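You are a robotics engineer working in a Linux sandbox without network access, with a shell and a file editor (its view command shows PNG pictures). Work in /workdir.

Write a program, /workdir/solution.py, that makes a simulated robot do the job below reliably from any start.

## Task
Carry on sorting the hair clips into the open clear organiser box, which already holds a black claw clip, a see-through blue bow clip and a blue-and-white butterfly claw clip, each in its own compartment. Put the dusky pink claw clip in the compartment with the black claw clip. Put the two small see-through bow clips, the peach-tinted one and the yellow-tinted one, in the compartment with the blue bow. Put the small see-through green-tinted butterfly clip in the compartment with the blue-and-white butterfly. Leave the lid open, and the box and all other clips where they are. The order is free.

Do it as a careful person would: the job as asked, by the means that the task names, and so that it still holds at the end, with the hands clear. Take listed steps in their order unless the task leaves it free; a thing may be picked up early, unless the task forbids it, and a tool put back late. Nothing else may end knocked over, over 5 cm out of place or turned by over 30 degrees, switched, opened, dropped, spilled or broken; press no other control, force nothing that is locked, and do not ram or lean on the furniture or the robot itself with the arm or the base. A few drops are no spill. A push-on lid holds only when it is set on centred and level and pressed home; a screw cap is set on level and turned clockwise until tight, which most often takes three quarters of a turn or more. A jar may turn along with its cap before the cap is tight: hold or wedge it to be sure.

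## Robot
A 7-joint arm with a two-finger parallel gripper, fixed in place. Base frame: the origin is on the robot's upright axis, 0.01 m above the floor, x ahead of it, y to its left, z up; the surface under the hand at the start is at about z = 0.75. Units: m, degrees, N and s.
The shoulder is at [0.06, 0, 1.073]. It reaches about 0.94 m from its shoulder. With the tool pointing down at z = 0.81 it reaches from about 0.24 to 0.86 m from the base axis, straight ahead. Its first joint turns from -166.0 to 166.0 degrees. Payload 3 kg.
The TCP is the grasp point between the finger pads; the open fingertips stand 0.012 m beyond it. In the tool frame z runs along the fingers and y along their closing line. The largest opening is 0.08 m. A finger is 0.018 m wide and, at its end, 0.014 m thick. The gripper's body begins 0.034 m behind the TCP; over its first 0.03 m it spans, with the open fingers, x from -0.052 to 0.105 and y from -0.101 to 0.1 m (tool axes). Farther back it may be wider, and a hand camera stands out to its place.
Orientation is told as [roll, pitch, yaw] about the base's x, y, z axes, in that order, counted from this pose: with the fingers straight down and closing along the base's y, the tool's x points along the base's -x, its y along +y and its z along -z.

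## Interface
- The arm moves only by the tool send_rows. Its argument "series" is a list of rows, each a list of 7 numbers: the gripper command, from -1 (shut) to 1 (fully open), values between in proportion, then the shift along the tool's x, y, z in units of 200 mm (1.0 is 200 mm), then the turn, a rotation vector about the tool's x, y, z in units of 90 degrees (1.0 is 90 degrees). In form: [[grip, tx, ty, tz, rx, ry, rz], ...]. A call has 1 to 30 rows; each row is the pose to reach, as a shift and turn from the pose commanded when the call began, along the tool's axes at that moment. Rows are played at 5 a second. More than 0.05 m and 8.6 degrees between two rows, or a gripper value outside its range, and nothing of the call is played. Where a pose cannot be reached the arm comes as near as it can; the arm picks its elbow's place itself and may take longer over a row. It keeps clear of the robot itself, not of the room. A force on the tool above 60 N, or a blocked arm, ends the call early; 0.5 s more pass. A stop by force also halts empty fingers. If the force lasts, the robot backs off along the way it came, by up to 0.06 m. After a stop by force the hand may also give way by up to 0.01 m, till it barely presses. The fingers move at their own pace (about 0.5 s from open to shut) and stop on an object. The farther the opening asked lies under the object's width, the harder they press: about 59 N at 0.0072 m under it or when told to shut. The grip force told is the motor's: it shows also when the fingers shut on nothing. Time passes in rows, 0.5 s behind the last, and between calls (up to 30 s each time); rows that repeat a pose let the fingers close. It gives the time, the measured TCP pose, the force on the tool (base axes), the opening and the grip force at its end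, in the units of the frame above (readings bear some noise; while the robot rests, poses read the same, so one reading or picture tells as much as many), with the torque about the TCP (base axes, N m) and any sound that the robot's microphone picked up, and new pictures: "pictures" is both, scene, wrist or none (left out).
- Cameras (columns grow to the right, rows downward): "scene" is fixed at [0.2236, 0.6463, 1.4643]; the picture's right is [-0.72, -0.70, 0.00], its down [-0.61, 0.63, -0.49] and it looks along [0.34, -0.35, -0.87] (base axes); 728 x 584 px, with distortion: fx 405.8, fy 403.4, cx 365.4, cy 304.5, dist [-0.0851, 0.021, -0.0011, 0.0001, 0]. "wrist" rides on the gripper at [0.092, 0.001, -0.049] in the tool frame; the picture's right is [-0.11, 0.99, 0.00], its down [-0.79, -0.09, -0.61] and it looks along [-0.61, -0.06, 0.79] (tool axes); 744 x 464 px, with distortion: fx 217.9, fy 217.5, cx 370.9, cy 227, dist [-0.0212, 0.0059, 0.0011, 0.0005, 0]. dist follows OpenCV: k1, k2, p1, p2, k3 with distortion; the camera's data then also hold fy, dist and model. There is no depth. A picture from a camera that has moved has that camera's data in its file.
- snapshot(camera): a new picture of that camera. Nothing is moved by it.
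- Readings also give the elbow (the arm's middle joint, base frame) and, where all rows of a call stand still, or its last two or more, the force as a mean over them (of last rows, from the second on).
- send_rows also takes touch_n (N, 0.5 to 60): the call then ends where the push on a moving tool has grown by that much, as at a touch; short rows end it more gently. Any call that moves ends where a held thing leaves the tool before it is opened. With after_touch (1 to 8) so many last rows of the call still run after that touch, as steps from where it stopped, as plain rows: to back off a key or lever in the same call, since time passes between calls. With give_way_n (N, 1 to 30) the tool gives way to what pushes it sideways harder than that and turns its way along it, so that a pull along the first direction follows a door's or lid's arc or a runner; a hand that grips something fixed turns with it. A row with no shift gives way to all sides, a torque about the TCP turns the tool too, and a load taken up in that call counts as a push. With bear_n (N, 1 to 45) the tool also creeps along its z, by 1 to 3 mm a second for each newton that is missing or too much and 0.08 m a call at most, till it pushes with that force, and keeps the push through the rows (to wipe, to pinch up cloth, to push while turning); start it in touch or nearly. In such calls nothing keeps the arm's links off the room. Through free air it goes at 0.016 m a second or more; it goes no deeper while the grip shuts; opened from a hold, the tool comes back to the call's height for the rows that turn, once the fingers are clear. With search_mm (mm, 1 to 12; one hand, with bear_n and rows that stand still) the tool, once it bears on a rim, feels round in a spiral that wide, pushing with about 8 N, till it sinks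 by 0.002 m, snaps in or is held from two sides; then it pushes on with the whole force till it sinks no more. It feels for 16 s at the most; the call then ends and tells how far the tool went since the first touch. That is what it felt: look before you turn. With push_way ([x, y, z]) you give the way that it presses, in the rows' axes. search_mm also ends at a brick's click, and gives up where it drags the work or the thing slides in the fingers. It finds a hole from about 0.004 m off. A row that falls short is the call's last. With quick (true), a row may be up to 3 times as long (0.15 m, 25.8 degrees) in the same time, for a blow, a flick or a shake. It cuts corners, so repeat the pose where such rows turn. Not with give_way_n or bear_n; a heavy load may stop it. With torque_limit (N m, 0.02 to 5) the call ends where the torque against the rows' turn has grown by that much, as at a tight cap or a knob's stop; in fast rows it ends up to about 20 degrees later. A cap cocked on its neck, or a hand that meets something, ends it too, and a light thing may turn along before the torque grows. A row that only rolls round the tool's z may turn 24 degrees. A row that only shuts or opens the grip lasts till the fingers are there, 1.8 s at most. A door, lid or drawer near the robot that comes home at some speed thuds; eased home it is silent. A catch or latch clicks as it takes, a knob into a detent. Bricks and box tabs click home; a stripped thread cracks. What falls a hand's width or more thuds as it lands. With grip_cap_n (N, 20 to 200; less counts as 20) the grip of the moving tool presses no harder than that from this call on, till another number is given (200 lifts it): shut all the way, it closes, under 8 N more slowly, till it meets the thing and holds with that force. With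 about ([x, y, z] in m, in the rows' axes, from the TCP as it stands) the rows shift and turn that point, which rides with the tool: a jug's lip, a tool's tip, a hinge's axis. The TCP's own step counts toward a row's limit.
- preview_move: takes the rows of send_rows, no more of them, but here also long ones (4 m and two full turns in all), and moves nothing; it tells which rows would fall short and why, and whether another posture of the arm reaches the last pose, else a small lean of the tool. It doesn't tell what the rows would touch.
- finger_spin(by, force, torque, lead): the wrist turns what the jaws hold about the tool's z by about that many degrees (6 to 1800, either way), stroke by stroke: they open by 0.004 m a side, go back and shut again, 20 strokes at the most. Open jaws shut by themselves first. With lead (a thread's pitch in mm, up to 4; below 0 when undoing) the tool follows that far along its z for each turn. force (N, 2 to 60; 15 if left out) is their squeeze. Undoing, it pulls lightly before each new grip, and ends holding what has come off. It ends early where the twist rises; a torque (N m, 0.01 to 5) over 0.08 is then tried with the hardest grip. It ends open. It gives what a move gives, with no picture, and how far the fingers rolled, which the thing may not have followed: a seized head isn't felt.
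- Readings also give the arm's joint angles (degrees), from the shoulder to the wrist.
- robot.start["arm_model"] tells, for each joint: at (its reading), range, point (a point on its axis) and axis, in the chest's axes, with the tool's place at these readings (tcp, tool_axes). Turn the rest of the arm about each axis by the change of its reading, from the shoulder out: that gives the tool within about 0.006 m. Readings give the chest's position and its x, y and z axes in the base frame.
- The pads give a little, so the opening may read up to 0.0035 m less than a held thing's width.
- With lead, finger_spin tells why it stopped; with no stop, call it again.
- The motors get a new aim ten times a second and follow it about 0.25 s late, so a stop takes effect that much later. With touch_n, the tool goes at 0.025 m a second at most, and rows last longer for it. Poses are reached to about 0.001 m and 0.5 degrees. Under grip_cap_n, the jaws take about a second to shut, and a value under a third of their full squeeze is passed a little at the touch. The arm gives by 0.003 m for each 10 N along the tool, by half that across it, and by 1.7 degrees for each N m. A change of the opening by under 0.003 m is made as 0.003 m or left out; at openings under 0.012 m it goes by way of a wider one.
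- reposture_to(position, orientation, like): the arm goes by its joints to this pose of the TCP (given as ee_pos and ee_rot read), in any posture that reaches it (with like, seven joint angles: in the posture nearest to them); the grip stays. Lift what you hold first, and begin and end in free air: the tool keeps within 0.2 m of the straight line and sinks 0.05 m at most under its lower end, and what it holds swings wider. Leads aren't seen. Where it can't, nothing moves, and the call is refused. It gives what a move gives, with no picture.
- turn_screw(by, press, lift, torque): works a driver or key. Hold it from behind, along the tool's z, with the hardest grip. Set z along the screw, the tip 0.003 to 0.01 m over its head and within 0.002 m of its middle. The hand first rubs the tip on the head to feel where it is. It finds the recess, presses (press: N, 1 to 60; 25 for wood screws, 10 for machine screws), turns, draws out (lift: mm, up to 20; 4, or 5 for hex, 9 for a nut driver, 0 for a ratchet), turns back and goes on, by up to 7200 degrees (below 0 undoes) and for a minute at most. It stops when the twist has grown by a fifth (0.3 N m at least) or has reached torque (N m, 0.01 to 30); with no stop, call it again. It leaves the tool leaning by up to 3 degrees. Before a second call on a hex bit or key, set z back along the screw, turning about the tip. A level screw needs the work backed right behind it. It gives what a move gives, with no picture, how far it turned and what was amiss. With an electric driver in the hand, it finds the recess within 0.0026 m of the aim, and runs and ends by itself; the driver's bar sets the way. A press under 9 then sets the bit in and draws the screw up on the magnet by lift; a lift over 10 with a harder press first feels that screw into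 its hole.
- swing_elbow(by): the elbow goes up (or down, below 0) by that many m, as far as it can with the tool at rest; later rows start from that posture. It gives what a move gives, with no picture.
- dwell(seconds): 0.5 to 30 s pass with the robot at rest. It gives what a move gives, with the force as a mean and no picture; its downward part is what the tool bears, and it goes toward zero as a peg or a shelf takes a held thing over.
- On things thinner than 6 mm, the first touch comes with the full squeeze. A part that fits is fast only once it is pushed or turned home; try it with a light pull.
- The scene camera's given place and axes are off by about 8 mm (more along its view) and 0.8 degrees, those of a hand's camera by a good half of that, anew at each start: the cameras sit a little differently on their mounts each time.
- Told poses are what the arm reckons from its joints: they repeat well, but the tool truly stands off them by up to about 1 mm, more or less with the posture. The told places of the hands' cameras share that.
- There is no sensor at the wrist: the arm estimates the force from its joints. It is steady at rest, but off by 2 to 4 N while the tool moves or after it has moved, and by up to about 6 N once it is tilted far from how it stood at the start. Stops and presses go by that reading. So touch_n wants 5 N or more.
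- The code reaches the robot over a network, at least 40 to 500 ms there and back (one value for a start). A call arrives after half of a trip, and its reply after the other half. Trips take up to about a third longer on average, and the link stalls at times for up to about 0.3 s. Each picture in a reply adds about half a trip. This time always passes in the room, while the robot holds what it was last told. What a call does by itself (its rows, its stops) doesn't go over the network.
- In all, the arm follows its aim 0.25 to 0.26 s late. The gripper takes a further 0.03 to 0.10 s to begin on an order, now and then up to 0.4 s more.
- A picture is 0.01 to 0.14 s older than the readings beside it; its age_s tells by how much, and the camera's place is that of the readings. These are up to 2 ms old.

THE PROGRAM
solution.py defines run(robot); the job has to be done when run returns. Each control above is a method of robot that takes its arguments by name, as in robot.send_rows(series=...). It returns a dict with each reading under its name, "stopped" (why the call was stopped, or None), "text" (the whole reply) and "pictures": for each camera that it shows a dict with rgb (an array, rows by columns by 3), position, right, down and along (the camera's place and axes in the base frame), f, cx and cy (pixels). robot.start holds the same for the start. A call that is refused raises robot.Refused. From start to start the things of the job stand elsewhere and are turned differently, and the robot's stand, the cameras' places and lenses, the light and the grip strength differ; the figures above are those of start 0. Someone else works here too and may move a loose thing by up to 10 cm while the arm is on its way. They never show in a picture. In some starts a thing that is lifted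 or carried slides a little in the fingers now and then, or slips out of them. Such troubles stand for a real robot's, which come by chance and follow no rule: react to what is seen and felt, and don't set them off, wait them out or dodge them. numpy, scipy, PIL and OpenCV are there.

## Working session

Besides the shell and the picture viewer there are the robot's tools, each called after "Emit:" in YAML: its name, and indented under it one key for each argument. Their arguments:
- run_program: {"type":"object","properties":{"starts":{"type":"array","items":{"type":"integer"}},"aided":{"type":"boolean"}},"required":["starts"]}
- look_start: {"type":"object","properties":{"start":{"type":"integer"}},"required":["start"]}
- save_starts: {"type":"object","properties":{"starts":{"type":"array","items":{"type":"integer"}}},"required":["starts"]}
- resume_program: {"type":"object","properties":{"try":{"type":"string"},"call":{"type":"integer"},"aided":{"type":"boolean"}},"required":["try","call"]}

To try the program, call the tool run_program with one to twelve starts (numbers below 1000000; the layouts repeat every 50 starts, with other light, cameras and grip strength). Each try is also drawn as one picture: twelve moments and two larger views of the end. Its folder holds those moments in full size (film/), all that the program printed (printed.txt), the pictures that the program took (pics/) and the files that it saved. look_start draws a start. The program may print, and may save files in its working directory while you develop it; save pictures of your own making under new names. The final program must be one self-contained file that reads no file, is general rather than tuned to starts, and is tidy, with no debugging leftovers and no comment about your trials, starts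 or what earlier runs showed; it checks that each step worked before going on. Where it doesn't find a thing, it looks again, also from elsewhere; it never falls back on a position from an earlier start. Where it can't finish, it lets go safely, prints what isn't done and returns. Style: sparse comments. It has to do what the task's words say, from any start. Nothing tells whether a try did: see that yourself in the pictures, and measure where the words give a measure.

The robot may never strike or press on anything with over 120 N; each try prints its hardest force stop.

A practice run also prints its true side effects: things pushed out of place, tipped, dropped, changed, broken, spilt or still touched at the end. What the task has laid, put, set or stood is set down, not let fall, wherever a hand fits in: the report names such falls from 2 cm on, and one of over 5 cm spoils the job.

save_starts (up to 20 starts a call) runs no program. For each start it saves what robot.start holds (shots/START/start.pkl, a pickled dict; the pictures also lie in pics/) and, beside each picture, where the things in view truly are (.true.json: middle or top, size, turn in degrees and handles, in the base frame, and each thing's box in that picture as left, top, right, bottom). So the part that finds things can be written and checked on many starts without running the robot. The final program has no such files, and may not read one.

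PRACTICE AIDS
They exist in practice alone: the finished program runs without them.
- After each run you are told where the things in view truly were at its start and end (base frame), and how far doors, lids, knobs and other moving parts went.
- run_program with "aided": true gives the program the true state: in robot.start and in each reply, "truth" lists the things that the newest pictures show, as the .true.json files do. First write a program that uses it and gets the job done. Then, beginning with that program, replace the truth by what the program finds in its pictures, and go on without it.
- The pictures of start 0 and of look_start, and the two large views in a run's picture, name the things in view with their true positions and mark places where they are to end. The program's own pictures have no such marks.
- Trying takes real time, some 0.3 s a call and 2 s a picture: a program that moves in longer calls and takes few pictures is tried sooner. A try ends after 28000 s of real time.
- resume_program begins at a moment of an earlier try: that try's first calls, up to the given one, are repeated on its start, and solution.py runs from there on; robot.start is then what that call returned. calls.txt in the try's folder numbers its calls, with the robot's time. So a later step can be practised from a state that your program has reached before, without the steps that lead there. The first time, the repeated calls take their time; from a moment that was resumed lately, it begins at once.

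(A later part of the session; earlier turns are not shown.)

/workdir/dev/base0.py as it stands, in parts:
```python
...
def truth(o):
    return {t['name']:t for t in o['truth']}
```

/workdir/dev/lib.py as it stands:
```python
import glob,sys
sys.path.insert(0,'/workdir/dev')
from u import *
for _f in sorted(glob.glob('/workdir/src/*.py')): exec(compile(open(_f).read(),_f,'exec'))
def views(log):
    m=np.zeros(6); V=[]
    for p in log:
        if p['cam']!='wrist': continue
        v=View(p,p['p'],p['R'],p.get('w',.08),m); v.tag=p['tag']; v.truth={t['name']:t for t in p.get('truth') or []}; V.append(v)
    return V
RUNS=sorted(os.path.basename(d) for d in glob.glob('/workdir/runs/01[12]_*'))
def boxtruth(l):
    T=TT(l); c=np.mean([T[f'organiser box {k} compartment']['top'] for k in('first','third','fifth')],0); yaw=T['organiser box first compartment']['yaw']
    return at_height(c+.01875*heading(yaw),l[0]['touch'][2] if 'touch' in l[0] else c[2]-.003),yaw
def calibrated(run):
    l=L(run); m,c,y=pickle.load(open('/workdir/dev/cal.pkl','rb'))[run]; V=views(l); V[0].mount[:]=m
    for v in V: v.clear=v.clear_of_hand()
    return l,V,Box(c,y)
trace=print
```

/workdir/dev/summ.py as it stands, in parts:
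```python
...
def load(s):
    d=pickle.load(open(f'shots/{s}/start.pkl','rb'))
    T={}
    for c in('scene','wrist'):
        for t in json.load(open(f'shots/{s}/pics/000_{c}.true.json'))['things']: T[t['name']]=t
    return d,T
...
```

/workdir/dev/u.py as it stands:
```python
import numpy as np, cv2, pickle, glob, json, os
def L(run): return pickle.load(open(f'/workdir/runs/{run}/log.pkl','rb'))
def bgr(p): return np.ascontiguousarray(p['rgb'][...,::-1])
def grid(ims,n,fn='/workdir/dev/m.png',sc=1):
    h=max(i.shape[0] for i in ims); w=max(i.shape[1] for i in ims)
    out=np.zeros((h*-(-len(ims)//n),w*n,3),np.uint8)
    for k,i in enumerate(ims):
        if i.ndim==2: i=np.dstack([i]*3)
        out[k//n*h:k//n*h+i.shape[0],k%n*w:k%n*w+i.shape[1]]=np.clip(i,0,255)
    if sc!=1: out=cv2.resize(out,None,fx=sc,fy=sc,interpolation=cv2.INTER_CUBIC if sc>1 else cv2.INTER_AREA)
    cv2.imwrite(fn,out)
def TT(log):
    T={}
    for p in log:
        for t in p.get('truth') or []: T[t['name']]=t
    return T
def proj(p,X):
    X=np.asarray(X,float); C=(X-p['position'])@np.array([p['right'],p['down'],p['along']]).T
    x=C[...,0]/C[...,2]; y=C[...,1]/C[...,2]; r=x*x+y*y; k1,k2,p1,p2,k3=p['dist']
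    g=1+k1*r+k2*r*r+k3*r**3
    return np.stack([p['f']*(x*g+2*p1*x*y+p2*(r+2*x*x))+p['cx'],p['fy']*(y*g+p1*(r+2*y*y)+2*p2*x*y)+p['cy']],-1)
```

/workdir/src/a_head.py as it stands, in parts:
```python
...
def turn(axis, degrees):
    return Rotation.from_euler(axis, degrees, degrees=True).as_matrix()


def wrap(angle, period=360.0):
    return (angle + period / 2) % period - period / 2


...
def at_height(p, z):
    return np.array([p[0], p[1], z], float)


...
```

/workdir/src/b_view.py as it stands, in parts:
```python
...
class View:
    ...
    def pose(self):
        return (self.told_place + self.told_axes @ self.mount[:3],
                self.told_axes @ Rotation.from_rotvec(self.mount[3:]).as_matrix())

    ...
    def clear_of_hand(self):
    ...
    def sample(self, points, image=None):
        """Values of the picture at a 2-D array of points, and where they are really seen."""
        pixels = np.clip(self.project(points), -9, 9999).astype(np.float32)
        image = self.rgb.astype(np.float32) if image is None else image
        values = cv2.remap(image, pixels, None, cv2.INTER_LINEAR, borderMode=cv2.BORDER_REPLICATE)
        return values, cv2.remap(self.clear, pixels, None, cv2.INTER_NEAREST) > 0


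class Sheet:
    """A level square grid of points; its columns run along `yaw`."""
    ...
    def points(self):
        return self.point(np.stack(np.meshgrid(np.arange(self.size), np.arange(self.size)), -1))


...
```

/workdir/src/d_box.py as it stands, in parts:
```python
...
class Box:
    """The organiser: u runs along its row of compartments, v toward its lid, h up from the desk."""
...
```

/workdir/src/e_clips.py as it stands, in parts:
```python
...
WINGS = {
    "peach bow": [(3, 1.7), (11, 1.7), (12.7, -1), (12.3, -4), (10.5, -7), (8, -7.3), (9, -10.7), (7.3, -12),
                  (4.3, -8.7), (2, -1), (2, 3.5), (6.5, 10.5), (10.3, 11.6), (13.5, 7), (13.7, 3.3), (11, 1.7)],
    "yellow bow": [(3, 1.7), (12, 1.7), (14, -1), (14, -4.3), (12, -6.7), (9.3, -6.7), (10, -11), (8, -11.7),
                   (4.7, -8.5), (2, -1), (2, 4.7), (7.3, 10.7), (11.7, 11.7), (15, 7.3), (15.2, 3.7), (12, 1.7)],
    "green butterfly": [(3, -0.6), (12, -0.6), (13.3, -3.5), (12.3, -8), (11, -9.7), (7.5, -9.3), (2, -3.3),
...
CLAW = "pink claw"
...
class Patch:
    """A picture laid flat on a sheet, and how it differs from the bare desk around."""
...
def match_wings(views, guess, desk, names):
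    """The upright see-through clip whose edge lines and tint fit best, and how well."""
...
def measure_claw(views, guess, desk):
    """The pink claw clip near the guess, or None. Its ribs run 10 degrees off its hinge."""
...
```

Emit:
run_program:
  starts: [53,60,62]
  aided: true

```text
start 53: the program ran to its end; ended at 491 s after 255 calls; force stops 0; side effects: none; picture: runs/014_start53/film.png
truly, at the start (base frame, m): pink claw hair clip middle [0.678, 0.3, 0.761], turned -27.0 degrees; organiser box first compartment top [0.748, 0.238, 0.757], turned -92.0 degrees; peach bow hair clip middle [0.442, 0.216, 0.761], turned -75.0 degrees; organiser box third compartment top [0.746, 0.163, 0.757], turned -92.0 degrees; green butterfly hair clip middle [0.629, 0.249, 0.761], turned -173.0 degrees; organiser box fifth compartment top [0.743, 0.088, 0.757], turned -92.0 degrees; yellow bow hair clip middle [0.493, 0.276, 0.761], turned 133.0 degrees; clear shell hair clip middle [0.636, 0.404, 0.761], turned -96.0 degrees; pink claw hair clip jaw middle [0.679, 0.303, 0.774], turned to -0.0 degrees (shut 0.0, open 52.0)
truly, at the end (base frame, m): pink claw hair clip middle [0.498, -0.212, 0.761], turned 98.0 degrees; organiser box first compartment top [0.749, 0.238, 0.757], turned -92.0 degrees; organiser box third compartment top [0.746, 0.163, 0.757], turned -92.0 degrees; organiser box fifth compartment top [0.743, 0.088, 0.757], turned -92.0 degrees; yellow bow hair clip middle [0.347, 0.294, 0.761], turned 52.0 degrees; pink claw hair clip jaw middle [0.496, -0.213, 0.774], turned to -0.0 degrees (shut 0.0, open 52.0); white plush rabbit middle [0.581, -0.094, 0.771]; pink plush hair clip jaw middle [0.672, -0.076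, 0.788], turned to -0.0 degrees (shut 0.0, open 24.0); pink plush hair clip middle [0.676, -0.076, 0.784], turned 4.0 degrees; pink plush middle [0.679, -0.066, 0.768]; blue gift box lid middle [0.539, -0.486, 0.798], turned -62.0 degrees; green mouse mat middle [0.747, -0.232, 0.756], turned -91.0 degrees; cotton bud tub lid middle [0.674, -0.462, 0.84], turned -171.0 degrees; brown gift box middle [0.539, -0.486, 0.779], turned -62.0 degrees; cotton bud tub middle [0.674, -0.462, 0.798], turned -171.0 degrees; red sweet tin lid middle [0.784, -0.416, 0.844], turned -143.0 degrees
truly, parts that move: pink claw hair clip jaw turns from 0 (shut) to 52 (open) degrees: -0 at the start, -0 to -0 on the way, -0 at the end; clear shell hair clip jaw turns from 0 (shut) to 24 (open) degrees: -0 at the start, -0 to -0 on the way, -0 at the end; frosted flat hair clip jaw turns from 0 (shut) to 26 (open) degrees: -0 at the start, -0 to -0 on the way, -0 at the end; black claw hair clip jaw turns from 0 (shut) to 52 (open) degrees: -0 at the start, -0 to -0 on the way, -0 at the end; black flat hair clip jaw turns from 0 (shut) to 26 (open) degrees: -0 at the start, -0 to -0 on the way, -0 at the end; blue butterfly claw hair clip jaw turns from 0 (shut) to 52 (open) degrees: -0 at the start, -0 to -0 on the way, -0 at the end; yellow box handle turns from 0 (shut) to 90 (open) degrees: 0.3 at the start, 0.3 to 0.3 on the way, 0.3 at the end; organiser box lid turns from 0 (shut) to 194 (open) degrees: 194 at the start, 194 to 194 on the way, 194 at the end
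Not done: the peach bow clip is not in its compartment.
Not done: the yellow bow clip is not in its compartment.
Not done: the green butterfly clip is not in its compartment.
Not done: the pink claw clip is not in its compartment.

start 60: the program ran to its end; ended at 600 s after 323 calls; force stops 0; side effects: clip peach was dropped, not set down; peach bow hair clip was let fall 6 cm into its place; green butterfly hair clip was let fall 3 cm into its place; yellow bow hair clip was let fall 4 cm into its place; picture: runs/014_start60/film.png
truly, at the start (base frame, m): pink claw hair clip middle [0.659, 0.388, 0.764], turned -21.0 degrees; organiser box first compartment top [0.734, 0.274, 0.761], turned -82.0 degrees; peach bow hair clip middle [0.556, 0.377, 0.765], turned 114.0 degrees; organiser box third compartment top [0.745, 0.2, 0.761], turned -82.0 degrees; green butterfly hair clip middle [0.576, 0.557, 0.765], turned 37.0 degrees; organiser box fifth compartment top [0.756, 0.126, 0.761], turned -82.0 degrees; yellow bow hair clip middle [0.487, 0.436, 0.765], turned -61.0 degrees; clear shell hair clip middle [0.631, 0.505, 0.765], turned -96.0 degrees; pink claw hair clip jaw middle [0.66, 0.391, 0.778], turned to -0.0 degrees (shut 0.0, open 52.0); pink bear hair clip middle [0.552, 0.187, 0.766], turned -90.0 degrees; cream spotted bow hair clip middle [0.525, 0.156, 0.767], turned -2.0 degrees; black flat hair clip jaw middle [0.6, 0.215, 0.769], turned to -0.0 degrees (shut 0.0, open 26.0)
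truly, at the end (base frame, m): peach bow hair clip middle [0.468, 0.288, 0.763], turned -80.0 degrees; organiser box third compartment top [0.745, 0.2, 0.761], turned -82.0 degrees; green butterfly hair clip middle [0.445, 0.347, 0.764], turned 151.0 degrees; organiser box fifth compartment top [0.756, 0.126, 0.761], turned -82.0 degrees; yellow bow hair clip middle [0.335, 0.469, 0.763], turned 143.0 degrees; yellow bow hair clip jaw middle [0.335, 0.47, 0.769], turned to -0.0 degrees (shut 0.0, open 24.0); silver bow hair clip middle [0.474, 0.113, 0.765], turned -40.0 degrees; silver bow hair clip jaw middle [0.471, 0.115, 0.759], turned to -0.0 degrees (shut 0.0, open 24.0); cream spotted bow hair clip middle [0.525, 0.156, 0.767], turned -2.0 degrees
truly, parts that move: pink claw hair clip jaw turns from 0 (shut) to 52 (open) degrees: -0 at the start, -0 to -0 on the way, -0 at the end; black flat hair clip jaw turns from 0 (shut) to 26 (open) degrees: -0 at the start, -0 to -0 on the way, -0 at the end; blue star hair clip jaw turns from 0 (shut) to 24 (open) degrees: -0 at the start, -0 to -0 on the way, -0 at the end; frosted flat hair clip jaw turns from 0 (shut) to 26 (open) degrees: -0 at the start, -0 to -0 on the way, -0 at the end; blue butterfly claw hair clip jaw turns from 0 (shut) to 52 (open) degrees: -0 at the start, -0 to -0 on the way, -0 at the end; yellow box handle turns from 0 (shut) to 90 (open) degrees: 0.3 at the start, 0.3 to 0.3 on the way, 0.3 at the end; organiser box lid turns from 0 (shut) to 194 (open) degrees: 194 at the start, 194 to 194 on the way, 194 at the end; black claw hair clip jaw turns from 0 (shut) to 52 (open) degrees: -0 at the start, -0 to -0 on the way, -0 at the end
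Not done: the peach bow clip is not in its compartment.
Not done: the yellow bow clip is not in its compartment.
Not done: the green butterfly clip is not in its compartment.
Not done: the pink claw clip is not in its compartment.

start 62: the program ran to its end; ended at 430 s after 238 calls; force stops 0; side effects: yellow bow hair clip was let fall 4 cm into its place; picture: runs/014_start62/film.png
truly, at the start (base frame, m): pink claw hair clip middle [0.672, 0.34, 0.757], turned -16.0 degrees; organiser box first compartment top [0.772, 0.239, 0.754], turned -93.0 degrees; peach bow hair clip middle [0.581, 0.409, 0.757], turned 19.0 degrees; organiser box third compartment top [0.768, 0.164, 0.754], turned -93.0 degrees; green butterfly hair clip middle [0.692, 0.471, 0.757], turned -93.0 degrees; organiser box fifth compartment top [0.765, 0.089, 0.754], turned -93.0 degrees; yellow bow hair clip middle [0.59, 0.351, 0.757], turned 168.0 degrees; white plush rabbit middle [0.58, -0.041, 0.767]; pink plush hair clip jaw middle [0.671, -0.03, 0.784], turned to -0.0 degrees (shut 0.0, open 24.0); pink flat hair clip jaw middle [0.588, 0.047, 0.762], turned to -0.0 degrees (shut 0.0, open 26.0); pink flat hair clip middle [0.582, 0.043, 0.757], turned -151.0 degrees; blue flat hair clip jaw middle [0.592, 0.039, 0.756], turned to -0.0 degrees (shut 0.0, open 26.0); pink plush hair clip middle [0.675, -0.029, 0.78], turned 0.0 degrees; blue flat hair clip middle [0.587, 0.033, 0.752], turned -129.0 degrees; silver bow hair clip middle [0.551, 0.1, 0.758], turned -19.0 degrees; pink plush middle [0.679, -0.019, 0.764]
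truly, at the end (base frame, m): pink claw hair clip middle [0.373, 0.215, 0.757], turned 103.0 degrees; organiser box first compartment top [0.772, 0.239, 0.754], turned -93.0 degrees; peach bow hair clip middle [0.477, 0.111, 0.758], turned -5.0 degrees; organiser box third compartment top [0.768, 0.164, 0.754], turned -93.0 degrees; green butterfly hair clip middle [0.76, 0.526, 0.757], turned -104.0 degrees; yellow bow hair clip middle [0.444, 0.362, 0.759], turned -70.0 degrees; pink claw hair clip jaw middle [0.37, 0.214, 0.771], turned to -0.0 degrees (shut 0.0, open 52.0); cream spotted bow hair clip middle [0.534, 0.127, 0.76], turned -1.0 degrees; cream spotted bow hair clip jaw middle [0.531, 0.126, 0.754], turned to -0.0 degrees (shut 0.0, open 24.0); pink bear hair clip middle [0.563, 0.153, 0.759], turned -91.0 degrees; silver bow hair clip middle [0.551, 0.1, 0.758], turned -19.0 degrees; pink bear hair clip jaw middle [0.563, 0.153, 0.751], turned to -0.0 degrees (shut 0.0, open 24.0); long pale pink hair clip middle [0.582, 0.133, 0.757], turned -1.0 degrees; blue star hair clip middle [0.597, 0.159, 0.757], turned -101.0 degrees; lilac flower hair clip middle [0.611, 0.131, 0.764], turned 10.0 degrees; black flat hair clip jaw middle [0.619, 0.188, 0.756], turned to -0.0 degrees (shut 0.0, open 26.0)
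truly, parts that move: pink plush hair clip jaw turns from 0 (shut) to 24 (open) degrees: -0 at the start, -0 to -0 on the way, -0 at the end; pink flat hair clip jaw turns from 0 (shut) to 26 (open) degrees: -0 at the start, -0 to -0 on the way, -0 at the end; blue flat hair clip jaw turns from 0 (shut) to 26 (open) degrees: -0 at the start, -0 to -0 on the way, -0 at the end; pink basket left handle turns from 0 (shut) to 100 (open) degrees: -0 at the start, -0 to -0 on the way, -0 at the end; blue butterfly claw hair clip jaw turns from 0 (shut) to 52 (open) degrees: -0 at the start, -0 to -0 on the way, -0 at the end; stapler arm turns from 0 (shut) to 9 (open) degrees: -0 at the start, -0 to -0 on the way, -0 at the end; pink claw hair clip jaw turns from 0 (shut) to 52 (open) degrees: -0 at the start, -0 to -0 on the way, -0 at the end; black flat hair clip jaw turns from 0 (shut) to 26 (open) degrees: -0 at the start, -0 to -0 on the way, -0 at the end
Not done: the peach bow clip is not in its compartment.
Not done: the yellow bow clip is not in its compartment.
Not done: the green butterfly clip is not in its compartment.
Not done: the pink claw clip is not in its compartment.
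```

```bash
cd /workdir && for s in 53 60 62; do echo == $s; grep -v -e homes -e sweep -e ' box ' -e ' down ' runs/014_start$s/state.txt | cut -c1-130; done
```

```text
== 53
  38 p9 lying peach bow [0.4420 0.2160 0.0061] -75 0
  52 p9 shut peach bow 0 | inhand [-19.  50.   6.] y0 t0
  52 p10 setback the fingers shut on nothing
  66 p12 lying peach bow [0.4490 0.2730 0.0061] -84 0
  80 p12 shut peach bow 0.0288 | inhand [-0. -0.  6.] y-0 t0
  92 p13 over 0.0288 -85.2
 108 p15 fallen peach bow [0.4110 0.2200 0.0041] -100 177
 122 p15 shut peach bow 0.0237 | inhand [ 1. -0.  9.] y-0 t177
 125 p16 carried 0.0237 | inhand [ 1. -0.  8.] y-0 t177
 135 p19 last peach bow [0.4540 0.2460 0.0041] -100 177
 142 p21 lying yellow bow [0.4930 0.2760 0.0061] 133 0
 155 p21 shut yellow bow 0.0314 | inhand [-0.  1.  6.] y-0 t0
 171 p22 over 0.0314 -112.4
 189 p24 fallen yellow bow [0.5510 0.4000 0.0041] -69 171
 203 p24 shut yellow bow 0.023 | inhand [0. 0. 9.] y1 t171
 207 p25 carried 0.023 | inhand [1. 0. 9.] y1 t171
 217 p28 lying yellow bow [0.5090 0.3980 0.0061] 31 0
 230 p28 shut yellow bow 0.0314 | inhand [0. 0. 6.] y0 t0
 244 p29 over 0.0314 -85.01
 260 p31 fallen yellow bow [0.3490 0.2520 0.0041] -46 171
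 274 p31 shut yellow bow 0.0166 | inhand [-2. -3. 10.] y2 t159
 278 p32 carried 0.0147 | inhand [-2. -4. 11.] y2 t155
 288 p35 last yellow bow [0.3980 0.2980 0.0061] 29 0
 296 p37 lying green butterfly [0.6290 0.2490 0.0061] -173 0
 305 p37 setback the fingers met something on the way down
 318 p39 lying green butterfly [0.6290 0.2490 0.0061] -173 0
 326 p39 setback the fingers met something on the way down
 339 p41 last green butterfly [0.6290 0.2490 0.0061] -173 0
 346 p43 lying pink claw [0.6780 0.3000 0.0061] -27 104
 357 p43 shut pink claw 0.0358 | inhand [ 0. -0. 20.] y1 t104
 374 p44 over 0.0358 -111.9
 393 p46 fallen pink claw [0.3980 0.2330 0.0171] 14 137
 405 p46 shut pink claw 0.0378 | inhand [1. 2. 9.] y1 t137
 409 p47 carried 0.0378 | inhand [1. 2. 9.] y-0 t137
 419 p50 lying pink claw [0.4510 0.3520 0.0061] -38 104
 430 p50 shut pink claw 0.0358 | inhand [-1. -1. 20.] y-0 t104
 443 p51 over 0.0358 -84.72
 462 p53 fallen pink claw [0.4510 -0.1900 0.0061] 95 104
 474 p53 shut pink claw 0.0358 | inhand [-0.  0. 20.] y-0 t104
 478 p54 carried 0.0358 | inhand [-0.  1. 21.] y0 t104
 487 p57 last pink claw [0.4980 -0.2120 0.0061] 98 104
== 60
  34 p9 lying peach bow [0.5560 0.3770 0.0064] 114 0
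  46 p9 shut peach bow 0.0288 | inhand [ 1. -1.  6.] y1 t0
  62 p10 over 0.0288 -111.9
  80 p12 fallen peach bow [0.4350 0.3600 0.0044] -17 177
  93 p12 shut peach bow 0.0239 | inhand [-0.  1.  8.] y0 t177
  97 p13 carried 0.0239 | inhand [0. 1. 9.] y0 t177
 106 p16 lying peach bow [0.4710 0.3940 0.0044] -17 177
 119 p16 shut peach bow 0.0288 | inhand [ 0. -1.  9.] y-0 t177
 132 p17 over 0.0288 -85
 147 p19 fallen peach bow [0.4130 0.2540 0.0044] -73 177
 159 p19 shut peach bow 0.0239 | inhand [-0.  0.  9.] y-0 t177
 162 p20 carried 0.0239 | inhand [-1.  1.  9.] y0 t177
 171 p23 last peach bow [0.4660 0.2910 0.0044] -76 177
 178 p25 lying yellow bow [0.5250 0.3660 0.0064] -61 0
 190 p25 shut yellow bow 0.0313 | inhand [-1. -0.  6.] y-1 t0
 206 p26 over 0.0313 -112.2
 223 p28 fallen yellow bow [0.4810 0.3210 0.0044] -119 171
 236 p28 shut yellow bow 0.023 | inhand [ 1. -0.  9.] y1 t170
 239 p29 carried 0.023 | inhand [ 1. -1.  9.] y1 t170
 249 p32 lying yellow bow [0.5210 0.3500 0.0044] -118 171
 263 p32 shut yellow bow 0.0313 | inhand [0. 1. 9.] y1 t172
 276 p33 over 0.0313 -85.3
 291 p35 fallen yellow bow [0.2790 0.3350 0.0074] 163 44
 306 p35 shut yellow bow 0.014 | inhand [-0. -1.  3.] y-0 t54
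 309 p36 carried 0.014 | inhand [ 0. -0.  3.] y-0 t54
 318 p39 last yellow bow [0.3290 0.4490 0.0044] 128 171
 325 p41 lying green butterfly [0.5760 0.5570 0.0064] 37 0
 337 p41 shut green butterfly 0.0308 | inhand [1. 0. 7.] y0 t0
 354 p42 over 0.0308 -112.2
 372 p44 fallen green butterfly [0.4140 0.4400 0.0044] -105 177
 385 p44 shut green butterfly 0.0205 | inhand [-0. -0.  8.] y1 t177
 388 p45 carried 0.0205 | inhand [-0. -1.  8.] y1 t177
 398 p48 lying green butterfly [0.4490 0.4720 0.0044] -114 177
 412 p48 shut green butterfly 0.0308 | inhand [-0.  1.  9.] y-0 t177
 426 p49 over 0.0308 -85.1
 440 p51 fallen green butterfly [0.3580 0.3570 0.0054] 52 41
 454 p51 shut green butterfly 0.0152 | inhand [ 0. -1.  6.] y-0 t42
 457 p52 carried 0.0152 | inhand [ 0. -1.  7.] y-0 t42
 467 p55 last green butterfly [0.4450 0.3470 0.0054] 151 41
 474 p57 lying pink claw [0.6590 0.3880 0.0054] -21 104
 485 p57 shut pink claw 0.0359 | inhand [ 1. -0. 20.] y0 t104
 501 p58 over 0.0359 -112
 518 p60 fallen pink claw [0.3060 0.3890 0.0174] -43 105
 529 p60 shut pink claw 0.0359 | inhand [-1. -0.  9.] y0 t105
 533 p61 carried 0.0359 | inhand [-1. -1.  9.] y0 t105
 542 p64 lying pink claw [0.3360 0.4150 0.0054] -131 104
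 552 p64 shut pink claw 0.0359 | inhand [ 1.  1. 20.] y0 t104
 565 p65 over 0.0359 -85.2
 580 p67 fallen pink claw [0.0420 0.2110 -0.7066] 29 104
 589 p67 setback the fingers met something on the way down
 598 p69 last pink claw [0.0420 0.2110 -0.7066] 29 104
== 62
  44 p10 lying peach bow [0.5810 0.4090 0.0067] 19 0
  59 p10 shut peach bow 0 | inhand [28. 74.  6.] y1 t0
  59 p11 setback the fingers shut on nothing
  72 p13 lying peach bow [0.5200 0.3580 0.0067] 20 0
  84 p13 shut peach bow 0.0287 | inhand [ 0. -1.  6.] y0 t0
  96 p14 over 0.0287 -84.9
 111 p16 fallen peach bow [0.3730 0.2150 0.0077] 29 44
 124 p16 shut peach bow 0.0143 | inhand [ 1. -2.  4.] y-0 t54
 127 p17 carried 0.0143 | inhand [ 2. -2.  3.] y-0 t55
 137 p20 last peach bow [0.4770 0.1110 0.0077] -5 44
 145 p22 lying yellow bow [0.5900 0.3510 0.0067] 168 0
 158 p22 shut yellow bow 0.0313 | inhand [-0. -0.  7.] y-0 t0
 162 p23 setback stopped in row 6: the held thing left the tool; the commanded pose is now the measured one
 173 p25 lying yellow bow [0.6740 0.2600 0.0087] -125 44
 185 p25 shut yellow bow 0.0315 | inhand [ 1. -0.  4.] y0 t44
 198 p26 over 0.0315 -85.2
 213 p28 fallen yellow bow [0.4470 0.3350 0.0087] -62 44
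 226 p28 shut yellow bow 0.0105 | inhand [-4. -1. -0.] y1 t99
 229 p29 carried 0.0105 | inhand [-3. -1. -0.] y1 t99
 238 p32 last yellow bow [0.4440 0.3620 0.0087] -70 44
 244 p34 lying green butterfly [0.6920 0.4710 0.0067] -93 0
 257 p34 shut green butterfly 0.0308 | inhand [ 1. -1.  6.] y0 t0
 261 p35 setback stopped in row 6: the held thing left the tool; the commanded pose is now the measured one
 272 p37 lying green butterfly [0.7600 0.5260 0.0067] -104 41
 272 p37 setback far
 285 p39 last green butterfly [0.7600 0.5260 0.0067] -104 41
 293 p41 lying pink claw [0.6720 0.3400 0.0067] -16 104
 304 p41 shut pink claw 0.0359 | inhand [-0. -0. 19.] y-1 t104
 320 p42 over 0.0359 -112.2
 338 p44 fallen pink claw [0.6070 0.3270 0.0107] -150 61
 348 p44 shut pink claw 0.0343 | inhand [-1. -3. 16.] y-1 t62
 351 p45 setback stopped in row 2: the held thing left the tool; the commanded pose is now the measured one
 364 p47 lying pink claw [0.7000 0.4080 0.0167] -13 117
 375 p47 shut pink claw 0.0337 | inhand [-1. -1. 11.] y-5 t114
 388 p48 over 0.0337 -85.31
 403 p50 fallen pink claw [0.3370 0.1850 0.0067] 119 104
 414 p50 shut pink claw 0.0359 | inhand [ 0.  0. 19.] y-1 t104
 417 p51 carried 0.0359 | inhand [ 0.  0. 19.] y-1 t104
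 426 p54 last pink claw [0.3730 0.2150 0.0067] 103 104
```

```bash
cd /workdir
cd dev && cat >> lib.py <<'E'
def runviews(run):
    l=L(run); m,c,y=pickle.load(open(f'/workdir/runs/{run}/cal.pkl','rb')); V=views(l); V[0].mount[:]=m
    for v in V: v.clear=v.clear_of_hand()
    return l,V,Box(c,y)
def facepairs(runs=('014_start53','014_start60','014_start62')):
    for run in runs:
        l,V,box=runviews(run); k=0
        while k<len(V)-1:
            if V[k].tag.split()[0] in('lying','fallen','last'):
                name=V[k].tag.split(' ',1)[1]; t=V[k].truth.get(name+' hair clip')
                if t and t['centre'][2]>.5: yield run,k,name,t,V[k-1:k+1],box
                k+=1
            k+=1
E
cat > t21.py <<'E'
from lib import *
ims=[]
for run,k,name,t,vs,box in facepairs():
    if name==CLAW or t['tilt']<5 or vs[1].tag.startswith('lying') and t['tilt']>100: continue
    for v in vs:
        s=Sheet(t['centre'],.027,.00027,t['yaw']); im=np.ascontiguousarray(v.sample(s.points())[0][::-1,:,::-1]*1.3)
        d=(v.pose()[0]-t['centre'])@turn('z',t['yaw'])
        cv2.putText(im,'%s %s t%d c%.0f'%(run[-2:],name[:3],t['tilt'],np.degrees(np.arctan2(d[1],d[0]))),(2,12),0,.45,(0,0,255)); ims.append(im)
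grid(ims,8); print(len(ims))
E
python3 t21.py
```

```text
40
```

View /workdir/dev/m.png

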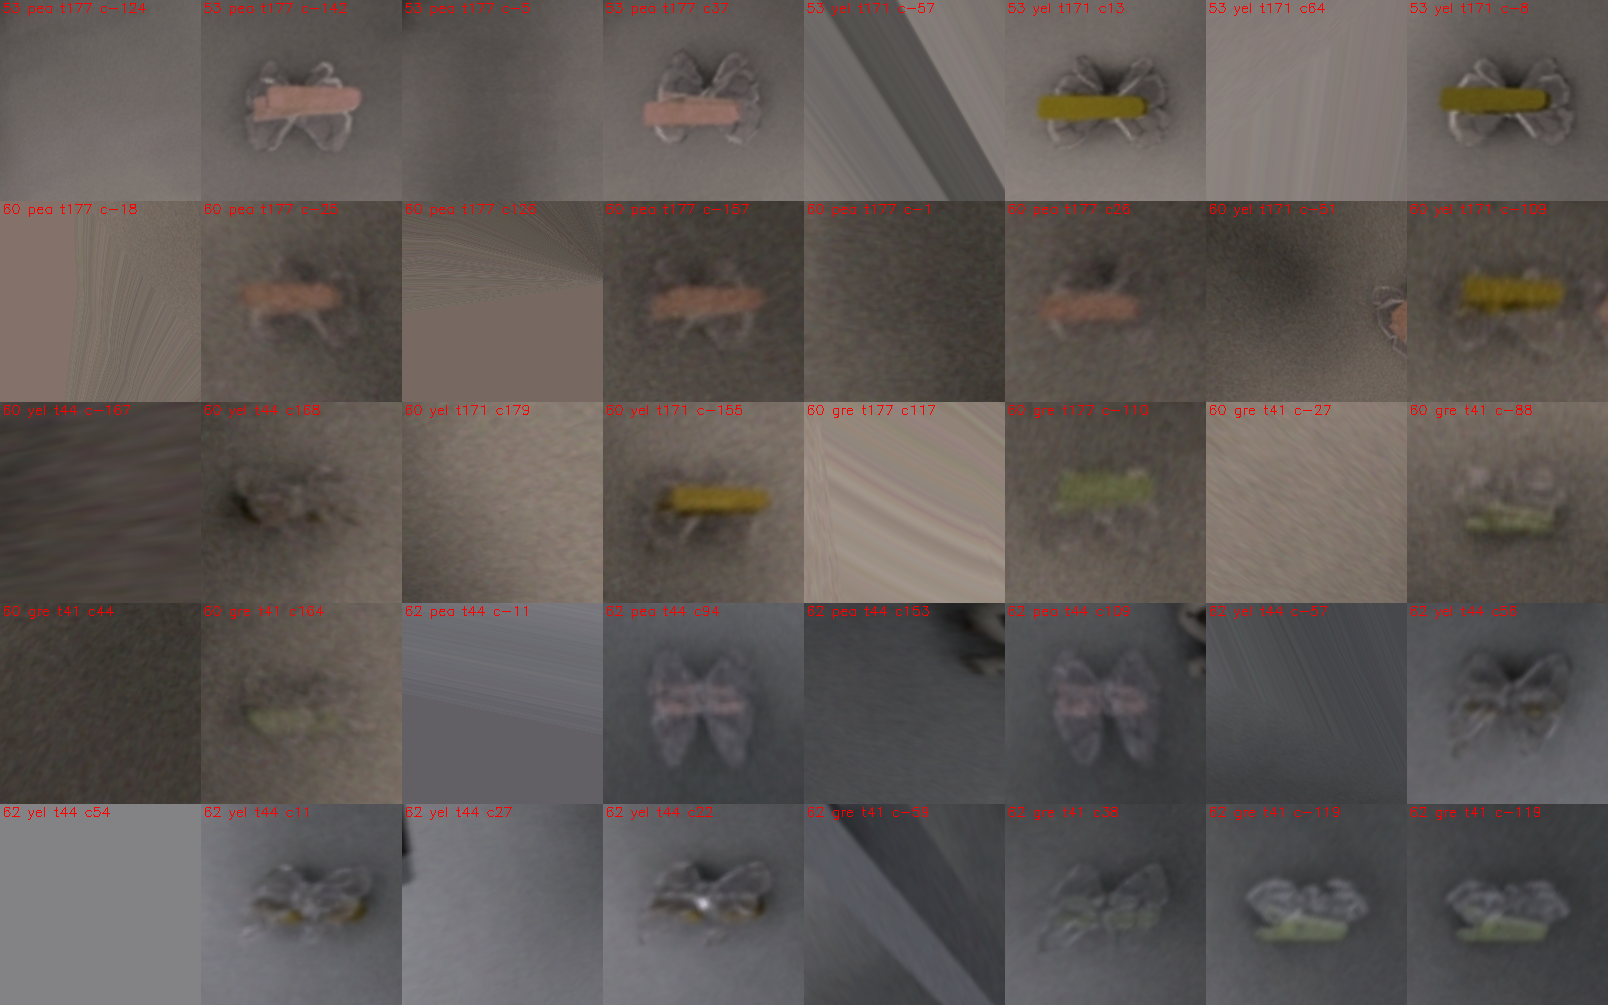

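```bash
cd /workdir/dev && sed -i 's/V\[k-1:k+1\],box/V[k:k+2],box/' lib.py && python3 t21.py && cat > t22.py <<'E'
from lib import *
for run,k,name,t,vs,box in facepairs():
    if name==CLAW:
        c=measure_claw(vs,np.array(t['centre']),box.centre[2])
        print(run[-2:],k,name,t['tilt'],c and (np.round((c.middle-t['centre'])@turn('z',t['yaw'])*1e3)[:2],round(wrap(c.yaw-t['yaw'],180))))
    else:
        c,s=match_wings(vs,np.array(t['centre'])+[.004,-.003,0],box.centre[2],list(WINGS))
        print(run[-2:],k,name,t['tilt'],c.name,'%.2f'%s,np.round((c.middle-t['centre'])*1e3)[:2],round(wrap(c.yaw-t['yaw'])))
E
python3 t22.py
```

```text
40
53 7 peach bow 0 peach bow 0.48 [0. 1.] 0
53 10 peach bow 0 peach bow 0.47 [-0.  0.] -1
53 13 peach bow 177 peach bow 0.27 [ 2. -3.] -180
53 17 peach bow 177 peach bow 0.24 [ 2. -4.] -180
53 19 yellow bow 0 yellow bow 0.49 [-0.  0.] 2
53 22 yellow bow 171 peach bow 0.20 [-4.  2.] -176
53 26 yellow bow 0 yellow bow 0.46 [-0.  0.] -1
53 29 yellow bow 171 peach bow 0.20 [-3.  2.] -174
53 33 yellow bow 0 yellow bow 0.60 [-0.  0.] 1
53 35 green butterfly 0 green butterfly 0.43 [1. 1.] -2
53 37 green butterfly 0 green butterfly 0.42 [0. 1.] -2
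53 39 green butterfly 0 green butterfly 0.45 [0. 1.] -2
53 41 pink claw 104 (array([0., 0.]), -1)
53 44 pink claw 137 (array([-0.,  6.]), -47)
53 48 pink claw 104 (array([1., 1.]), -1)
53 51 pink claw 104 (array([-0.,  1.]), 4)
53 55 pink claw 104 (array([-0.,  0.]), 3)
60 7 peach bow 0 peach bow 0.29 [-1.  0.] 1
60 10 peach bow 177 peach bow 0.20 [ 4. -4.] 57
60 14 peach bow 177 peach bow 0.19 [-3.  3.] -173
60 17 peach bow 177 peach bow 0.22 [ 3. -1.] 178
60 21 peach bow 177 peach bow 0.20 [ 3. -2.] -179
60 23 yellow bow 0 yellow bow 0.48 [0. 1.] 1
60 26 yellow bow 171 yellow bow 0.20 [5. 6.] 104
60 30 yellow bow 171 yellow bow 0.22 [-1.  4.] -82
60 33 yellow bow 44 yellow bow 0.21 [13.  2.] -128
60 37 yellow bow 171 peach bow 0.21 [-3.  2.] 177
60 39 green butterfly 0 green butterfly 0.31 [-1.  0.] -2
60 42 green butterfly 177 green butterfly 0.20 [-4.  3.] -180
60 46 green butterfly 177 green butterfly 0.18 [6. 1.] 179
60 49 green butterfly 41 green butterfly 0.21 [-2.  2.] -177
60 53 green butterfly 41 green butterfly 0.17 [ 5. -2.] -161
60 55 pink claw 104 (array([0., 2.]), 0)
60 58 pink claw 105 (array([-1.,  3.]), -19)
60 62 pink claw 104 (array([0., 0.]), -1)
62 8 peach bow 0 peach bow 0.40 [-1.  1.] 1
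62 11 peach bow 0 peach bow 0.44 [-0.  1.] 0
62 14 peach bow 44 peach bow 0.25 [ 1. -3.] 1
62 18 peach bow 44 peach bow 0.27 [ 0. -3.] 5
62 20 yellow bow 0 yellow bow 0.50 [-0.  0.] 2
62 23 yellow bow 44 yellow bow 0.19 [ 0. -1.] -5
62 26 yellow bow 44 yellow bow 0.20 [  1. -13.] 127
62 30 yellow bow 44 yellow bow 0.18 [9. 0.] 115
62 32 green butterfly 0 green butterfly 0.45 [-1.  1.] -2
62 35 green butterfly 41 green butterfly 0.19 [ -7. -16.] 144
62 37 green butterfly 41 green butterfly 0.20 [ 8. 14.] 159
62 39 pink claw 104 (array([-1.,  1.]), -1)
62 42 pink claw 61 (array([ 2., -3.]), -2)
62 45 pink claw 117 (array([-3.,  6.]), -35)
62 48 pink claw 104 (array([-0.,  2.]), 0)
62 52 pink claw 104 (array([-0.,  2.]), 1)
```

View /workdir/dev/m.png

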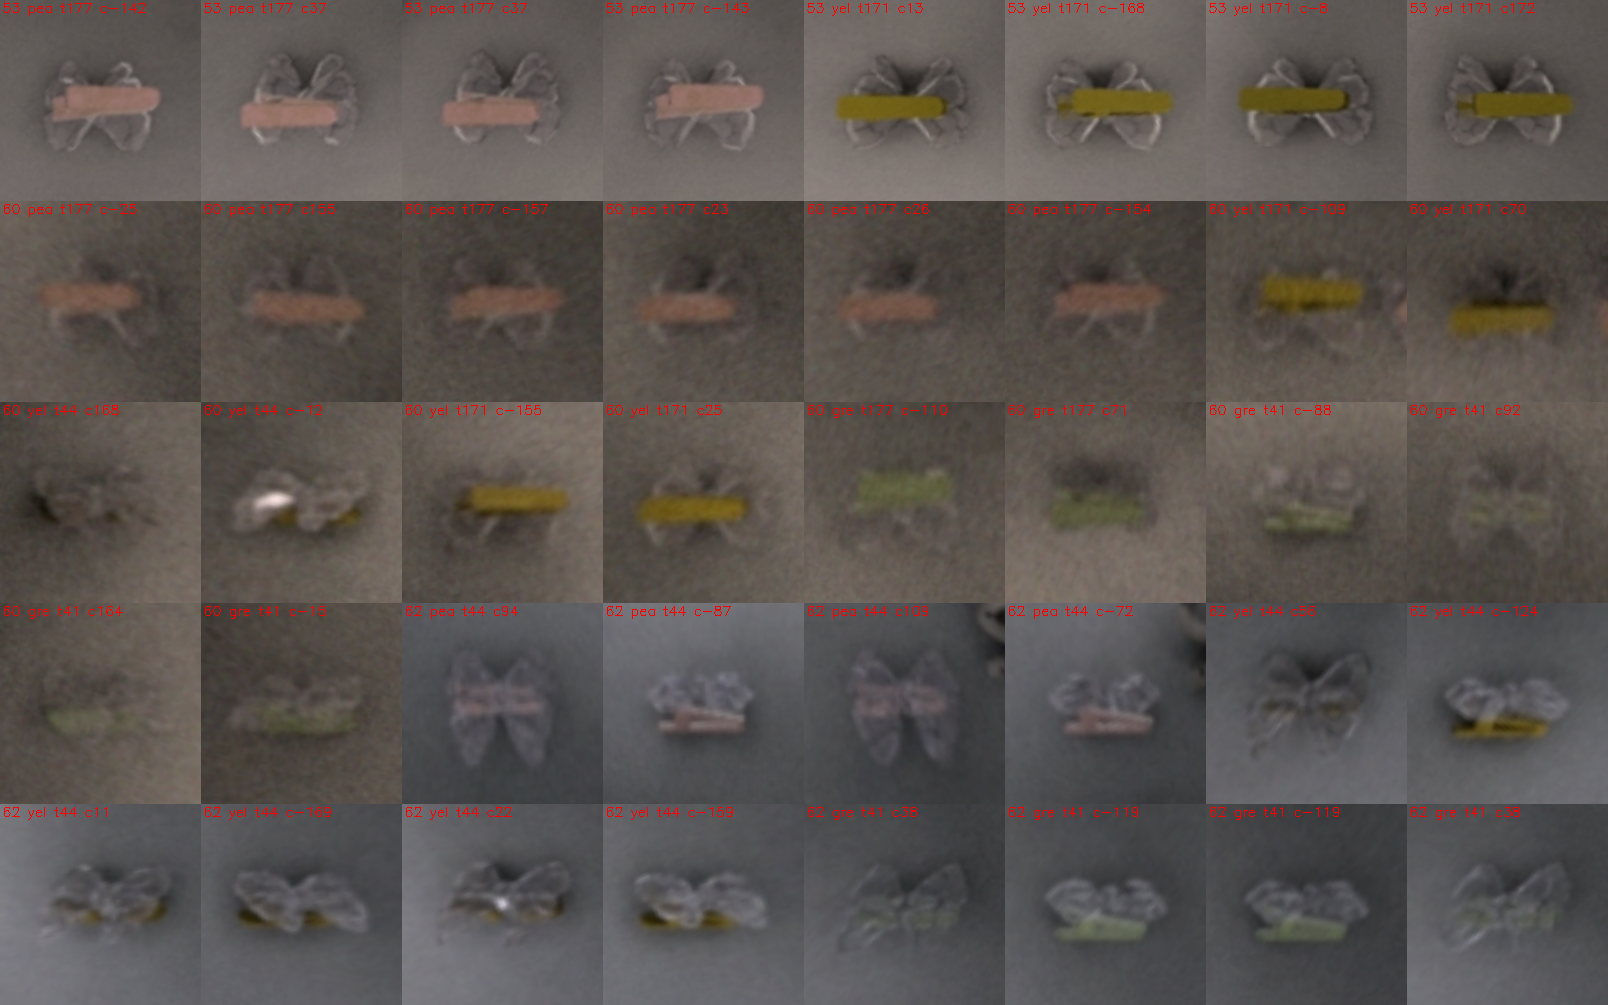

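```bash
cd /workdir/dev && cat > t23.py <<'E'
from lib import *
ims=[]
for run,k,name,t,vs,box in facepairs():
    if name!=CLAW: continue
    if t['tilt']==104 and k not in(41,55): continue
    print(t['tilt'],t['size'],np.round((np.array(vs[0].truth['pink claw hair clip jaw']['centre'])-t['centre'])@turn('z',t['yaw'])*1e3))
    for v in vs:
        s=Sheet(at_height(t['centre'],box.centre[2]+.015),.04,.0003,t['yaw']); im=np.ascontiguousarray(v.sample(s.points())[0][::-1,:,::-1]*1.5)
        d=(v.pose()[0]-t['centre'])@turn('z',t['yaw'])
        cv2.putText(im,'%s %s t%d c%.0f'%(run[-2:],name[:3],t['tilt'],np.degrees(np.arctan2(d[1],d[0]))),(2,12),0,.45,(0,0,255)); ims.append(im)
grid(ims,6); print(len(ims))
E
python3 t23.py
```

```text
104 [0.037, 0.016, 0.032] [-0.  3. 13.]
137 [0.037, 0.016, 0.032] [ 0. 13.  1.]
104 [0.037, 0.016, 0.032] [-1.  2. 13.]
104 [0.037, 0.016, 0.032] [-0.  3. 14.]
105 [0.037, 0.016, 0.032] [  0.   4. -13.]
61 [0.037, 0.016, 0.032] [ 2. -8. 12.]
117 [0.037, 0.016, 0.032] [-1. 14.  0.]
14
```

View /workdir/dev/m.png

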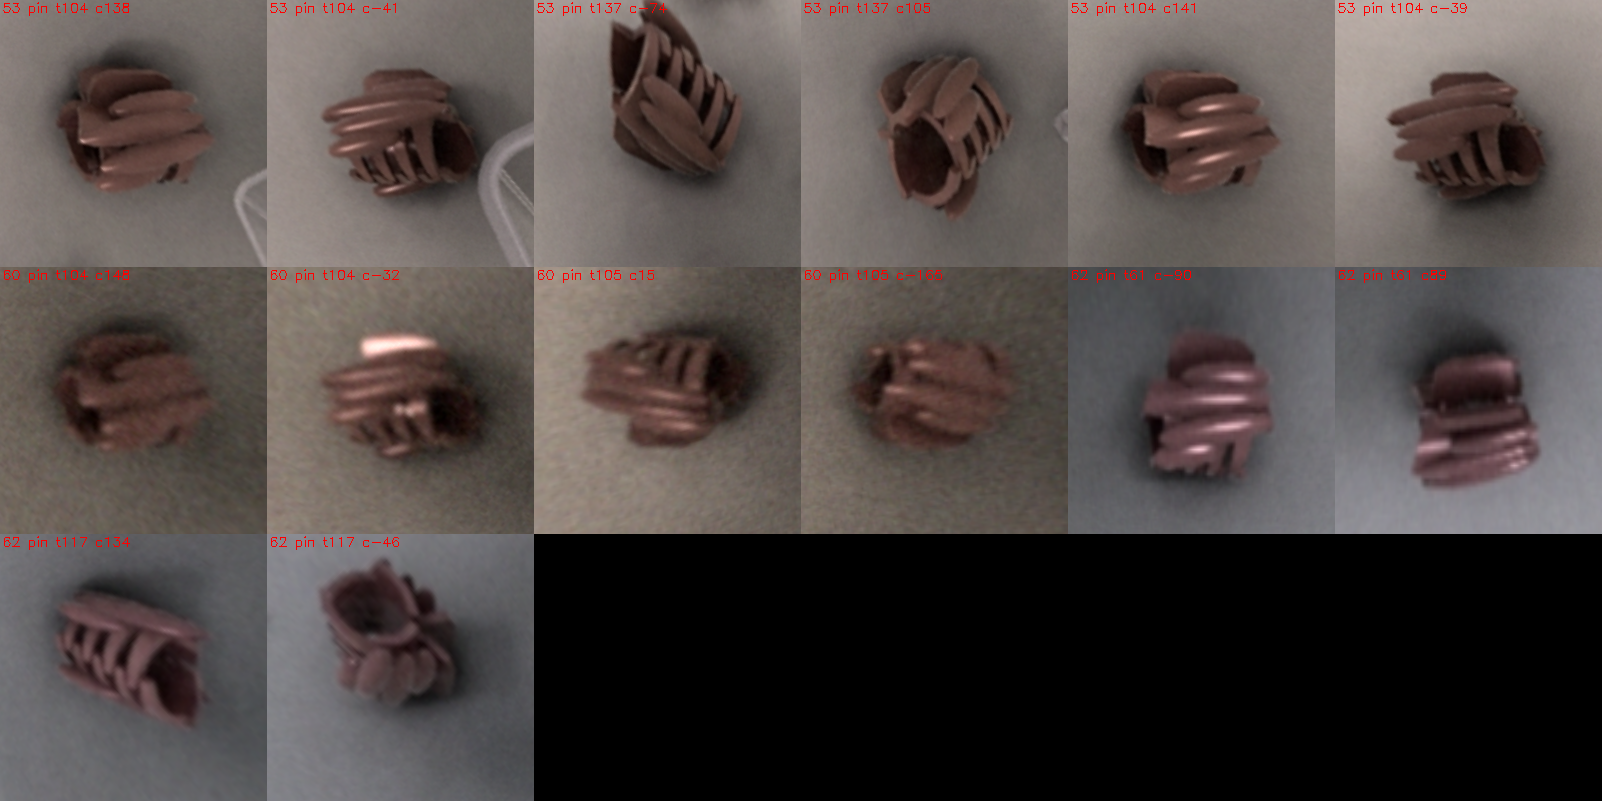

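```bash
cd /workdir
cd dev && cat t17.py; cat > t24.py <<'E'
from lib import *
import collections
for run,k,name,t,vs,box in facepairs():
    if name==CLAW or 5<t['tilt']<100: continue
    z=.009 if t['tilt']>100 else .005
    ps=[Patch(v,Sheet(at_height(t['centre'],box.centre[2]+z),.04,.001,t['yaw'])) for v in vs]
    print(run[-2:],name,t['tilt'],[round(float(np.mean([getattr(p,a)[39:42,31:50] for p in ps])),3) for a in('red','blue','light')])
l=L(RUNS[3]); print(collections.Counter(p['tag'] for p in l))
E
python3 t24.py
```

```text
from lib import *
cv2.setNumThreads(1)
def job(run):
    l,V,b=calibrated(run); o='%-7s'%run[4:]
    for n in ['peach bow','yellow bow','green butterfly','clear shell','silver bow','pink bear','lilac flower']:
        W=[v for v in V if v.tag==n]; t=W[0].truth.get(n+' hair clip') or TT(l)[n+' hair clip']
        R=[match_wings(W,t['centre'],b.centre[2],[m]) for m in WINGS]; R=[(q,*c) for c,q in R]; r=max(R,key=lambda r:r[0])
        if n in WINGS: o+=' | '+' '.join('%.2f'%x[0] for x in R)+' %4.1f %4.1f %3.0f'%(*((r[2]-t['centre'])@turn('z',t['yaw'])*1e3)[:2],wrap(r[3]-t['yaw']))
        else: o+=' |%.2f'%r[0]
    W=[v for v in V if v.tag==CLAW]; t=W[0].truth[CLAW+' hair clip']
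    for w in (W,W[::2]):
        c=measure_claw(w,t['centre'],b.centre[2]); o+=' | None' if c is None else ' | %.1f %.1f %.0f'%(*((c.middle-t['centre'])@turn('z',t['yaw'])*1e3)[:2],wrap(c.yaw-t['yaw'],180))
    return o
from multiprocessing import Pool
for s in Pool(2).map(job,RUNS): print(s)
53 peach bow 0 [0.057, -0.021, 0.014]
53 peach bow 0 [0.067, -0.028, 0.032]
53 peach bow 177 [0.162, -0.133, 0.107]
53 peach bow 177 [0.166, -0.137, 0.112]
53 yellow bow 0 [0.011, -0.032, -0.158]
53 yellow bow 171 [0.073, -0.981, -0.444]
53 yellow bow 0 [0.011, -0.05, -0.27]
53 yellow bow 171 [0.076, -1.033, -0.46]
53 yellow bow 0 [0.016, -0.051, -0.208]
53 green butterfly 0 [-0.024, -0.067, 0.029]
53 green butterfly 0 [-0.025, -0.065, 0.018]
53 green butterfly 0 [-0.024, -0.059, 0.011]
60 peach bow 0 [0.062, -0.018, 0.012]
60 peach bow 177 [0.165, -0.158, 0.11]
60 peach bow 177 [0.165, -0.157, 0.1]
60 peach bow 177 [0.167, -0.152, 0.132]
60 peach bow 177 [0.174, -0.153, 0.091]
60 yellow bow 0 [0.024, -0.008, -0.101]
60 yellow bow 171 [0.083, -0.783, -0.256]
60 yellow bow 171 [0.092, -0.848, -0.257]
60 yellow bow 171 [0.092, -0.798, -0.23]
60 green butterfly 0 [-0.021, -0.038, 0.014]
60 green butterfly 177 [-0.076, -0.206, -0.073]
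60 green butterfly 177 [-0.071, -0.191, -0.068]
62 peach bow 0 [0.078, -0.032, -0.001]
62 peach bow 0 [0.077, -0.036, -0.008]
62 yellow bow 0 [0.03, -0.042, -0.122]
62 green butterfly 0 [-0.019, -0.049, 0.07]
Counter({'survey': 5, 'sweep': 4, 'box': 4, 'pink claw': 3, 'peach bow': 2, 'yellow bow': 2, 'green butterfly': 2, 'clear shell': 2, 'pink bear': 2, 'lilac flower': 2, 'silver bow': 2})
```

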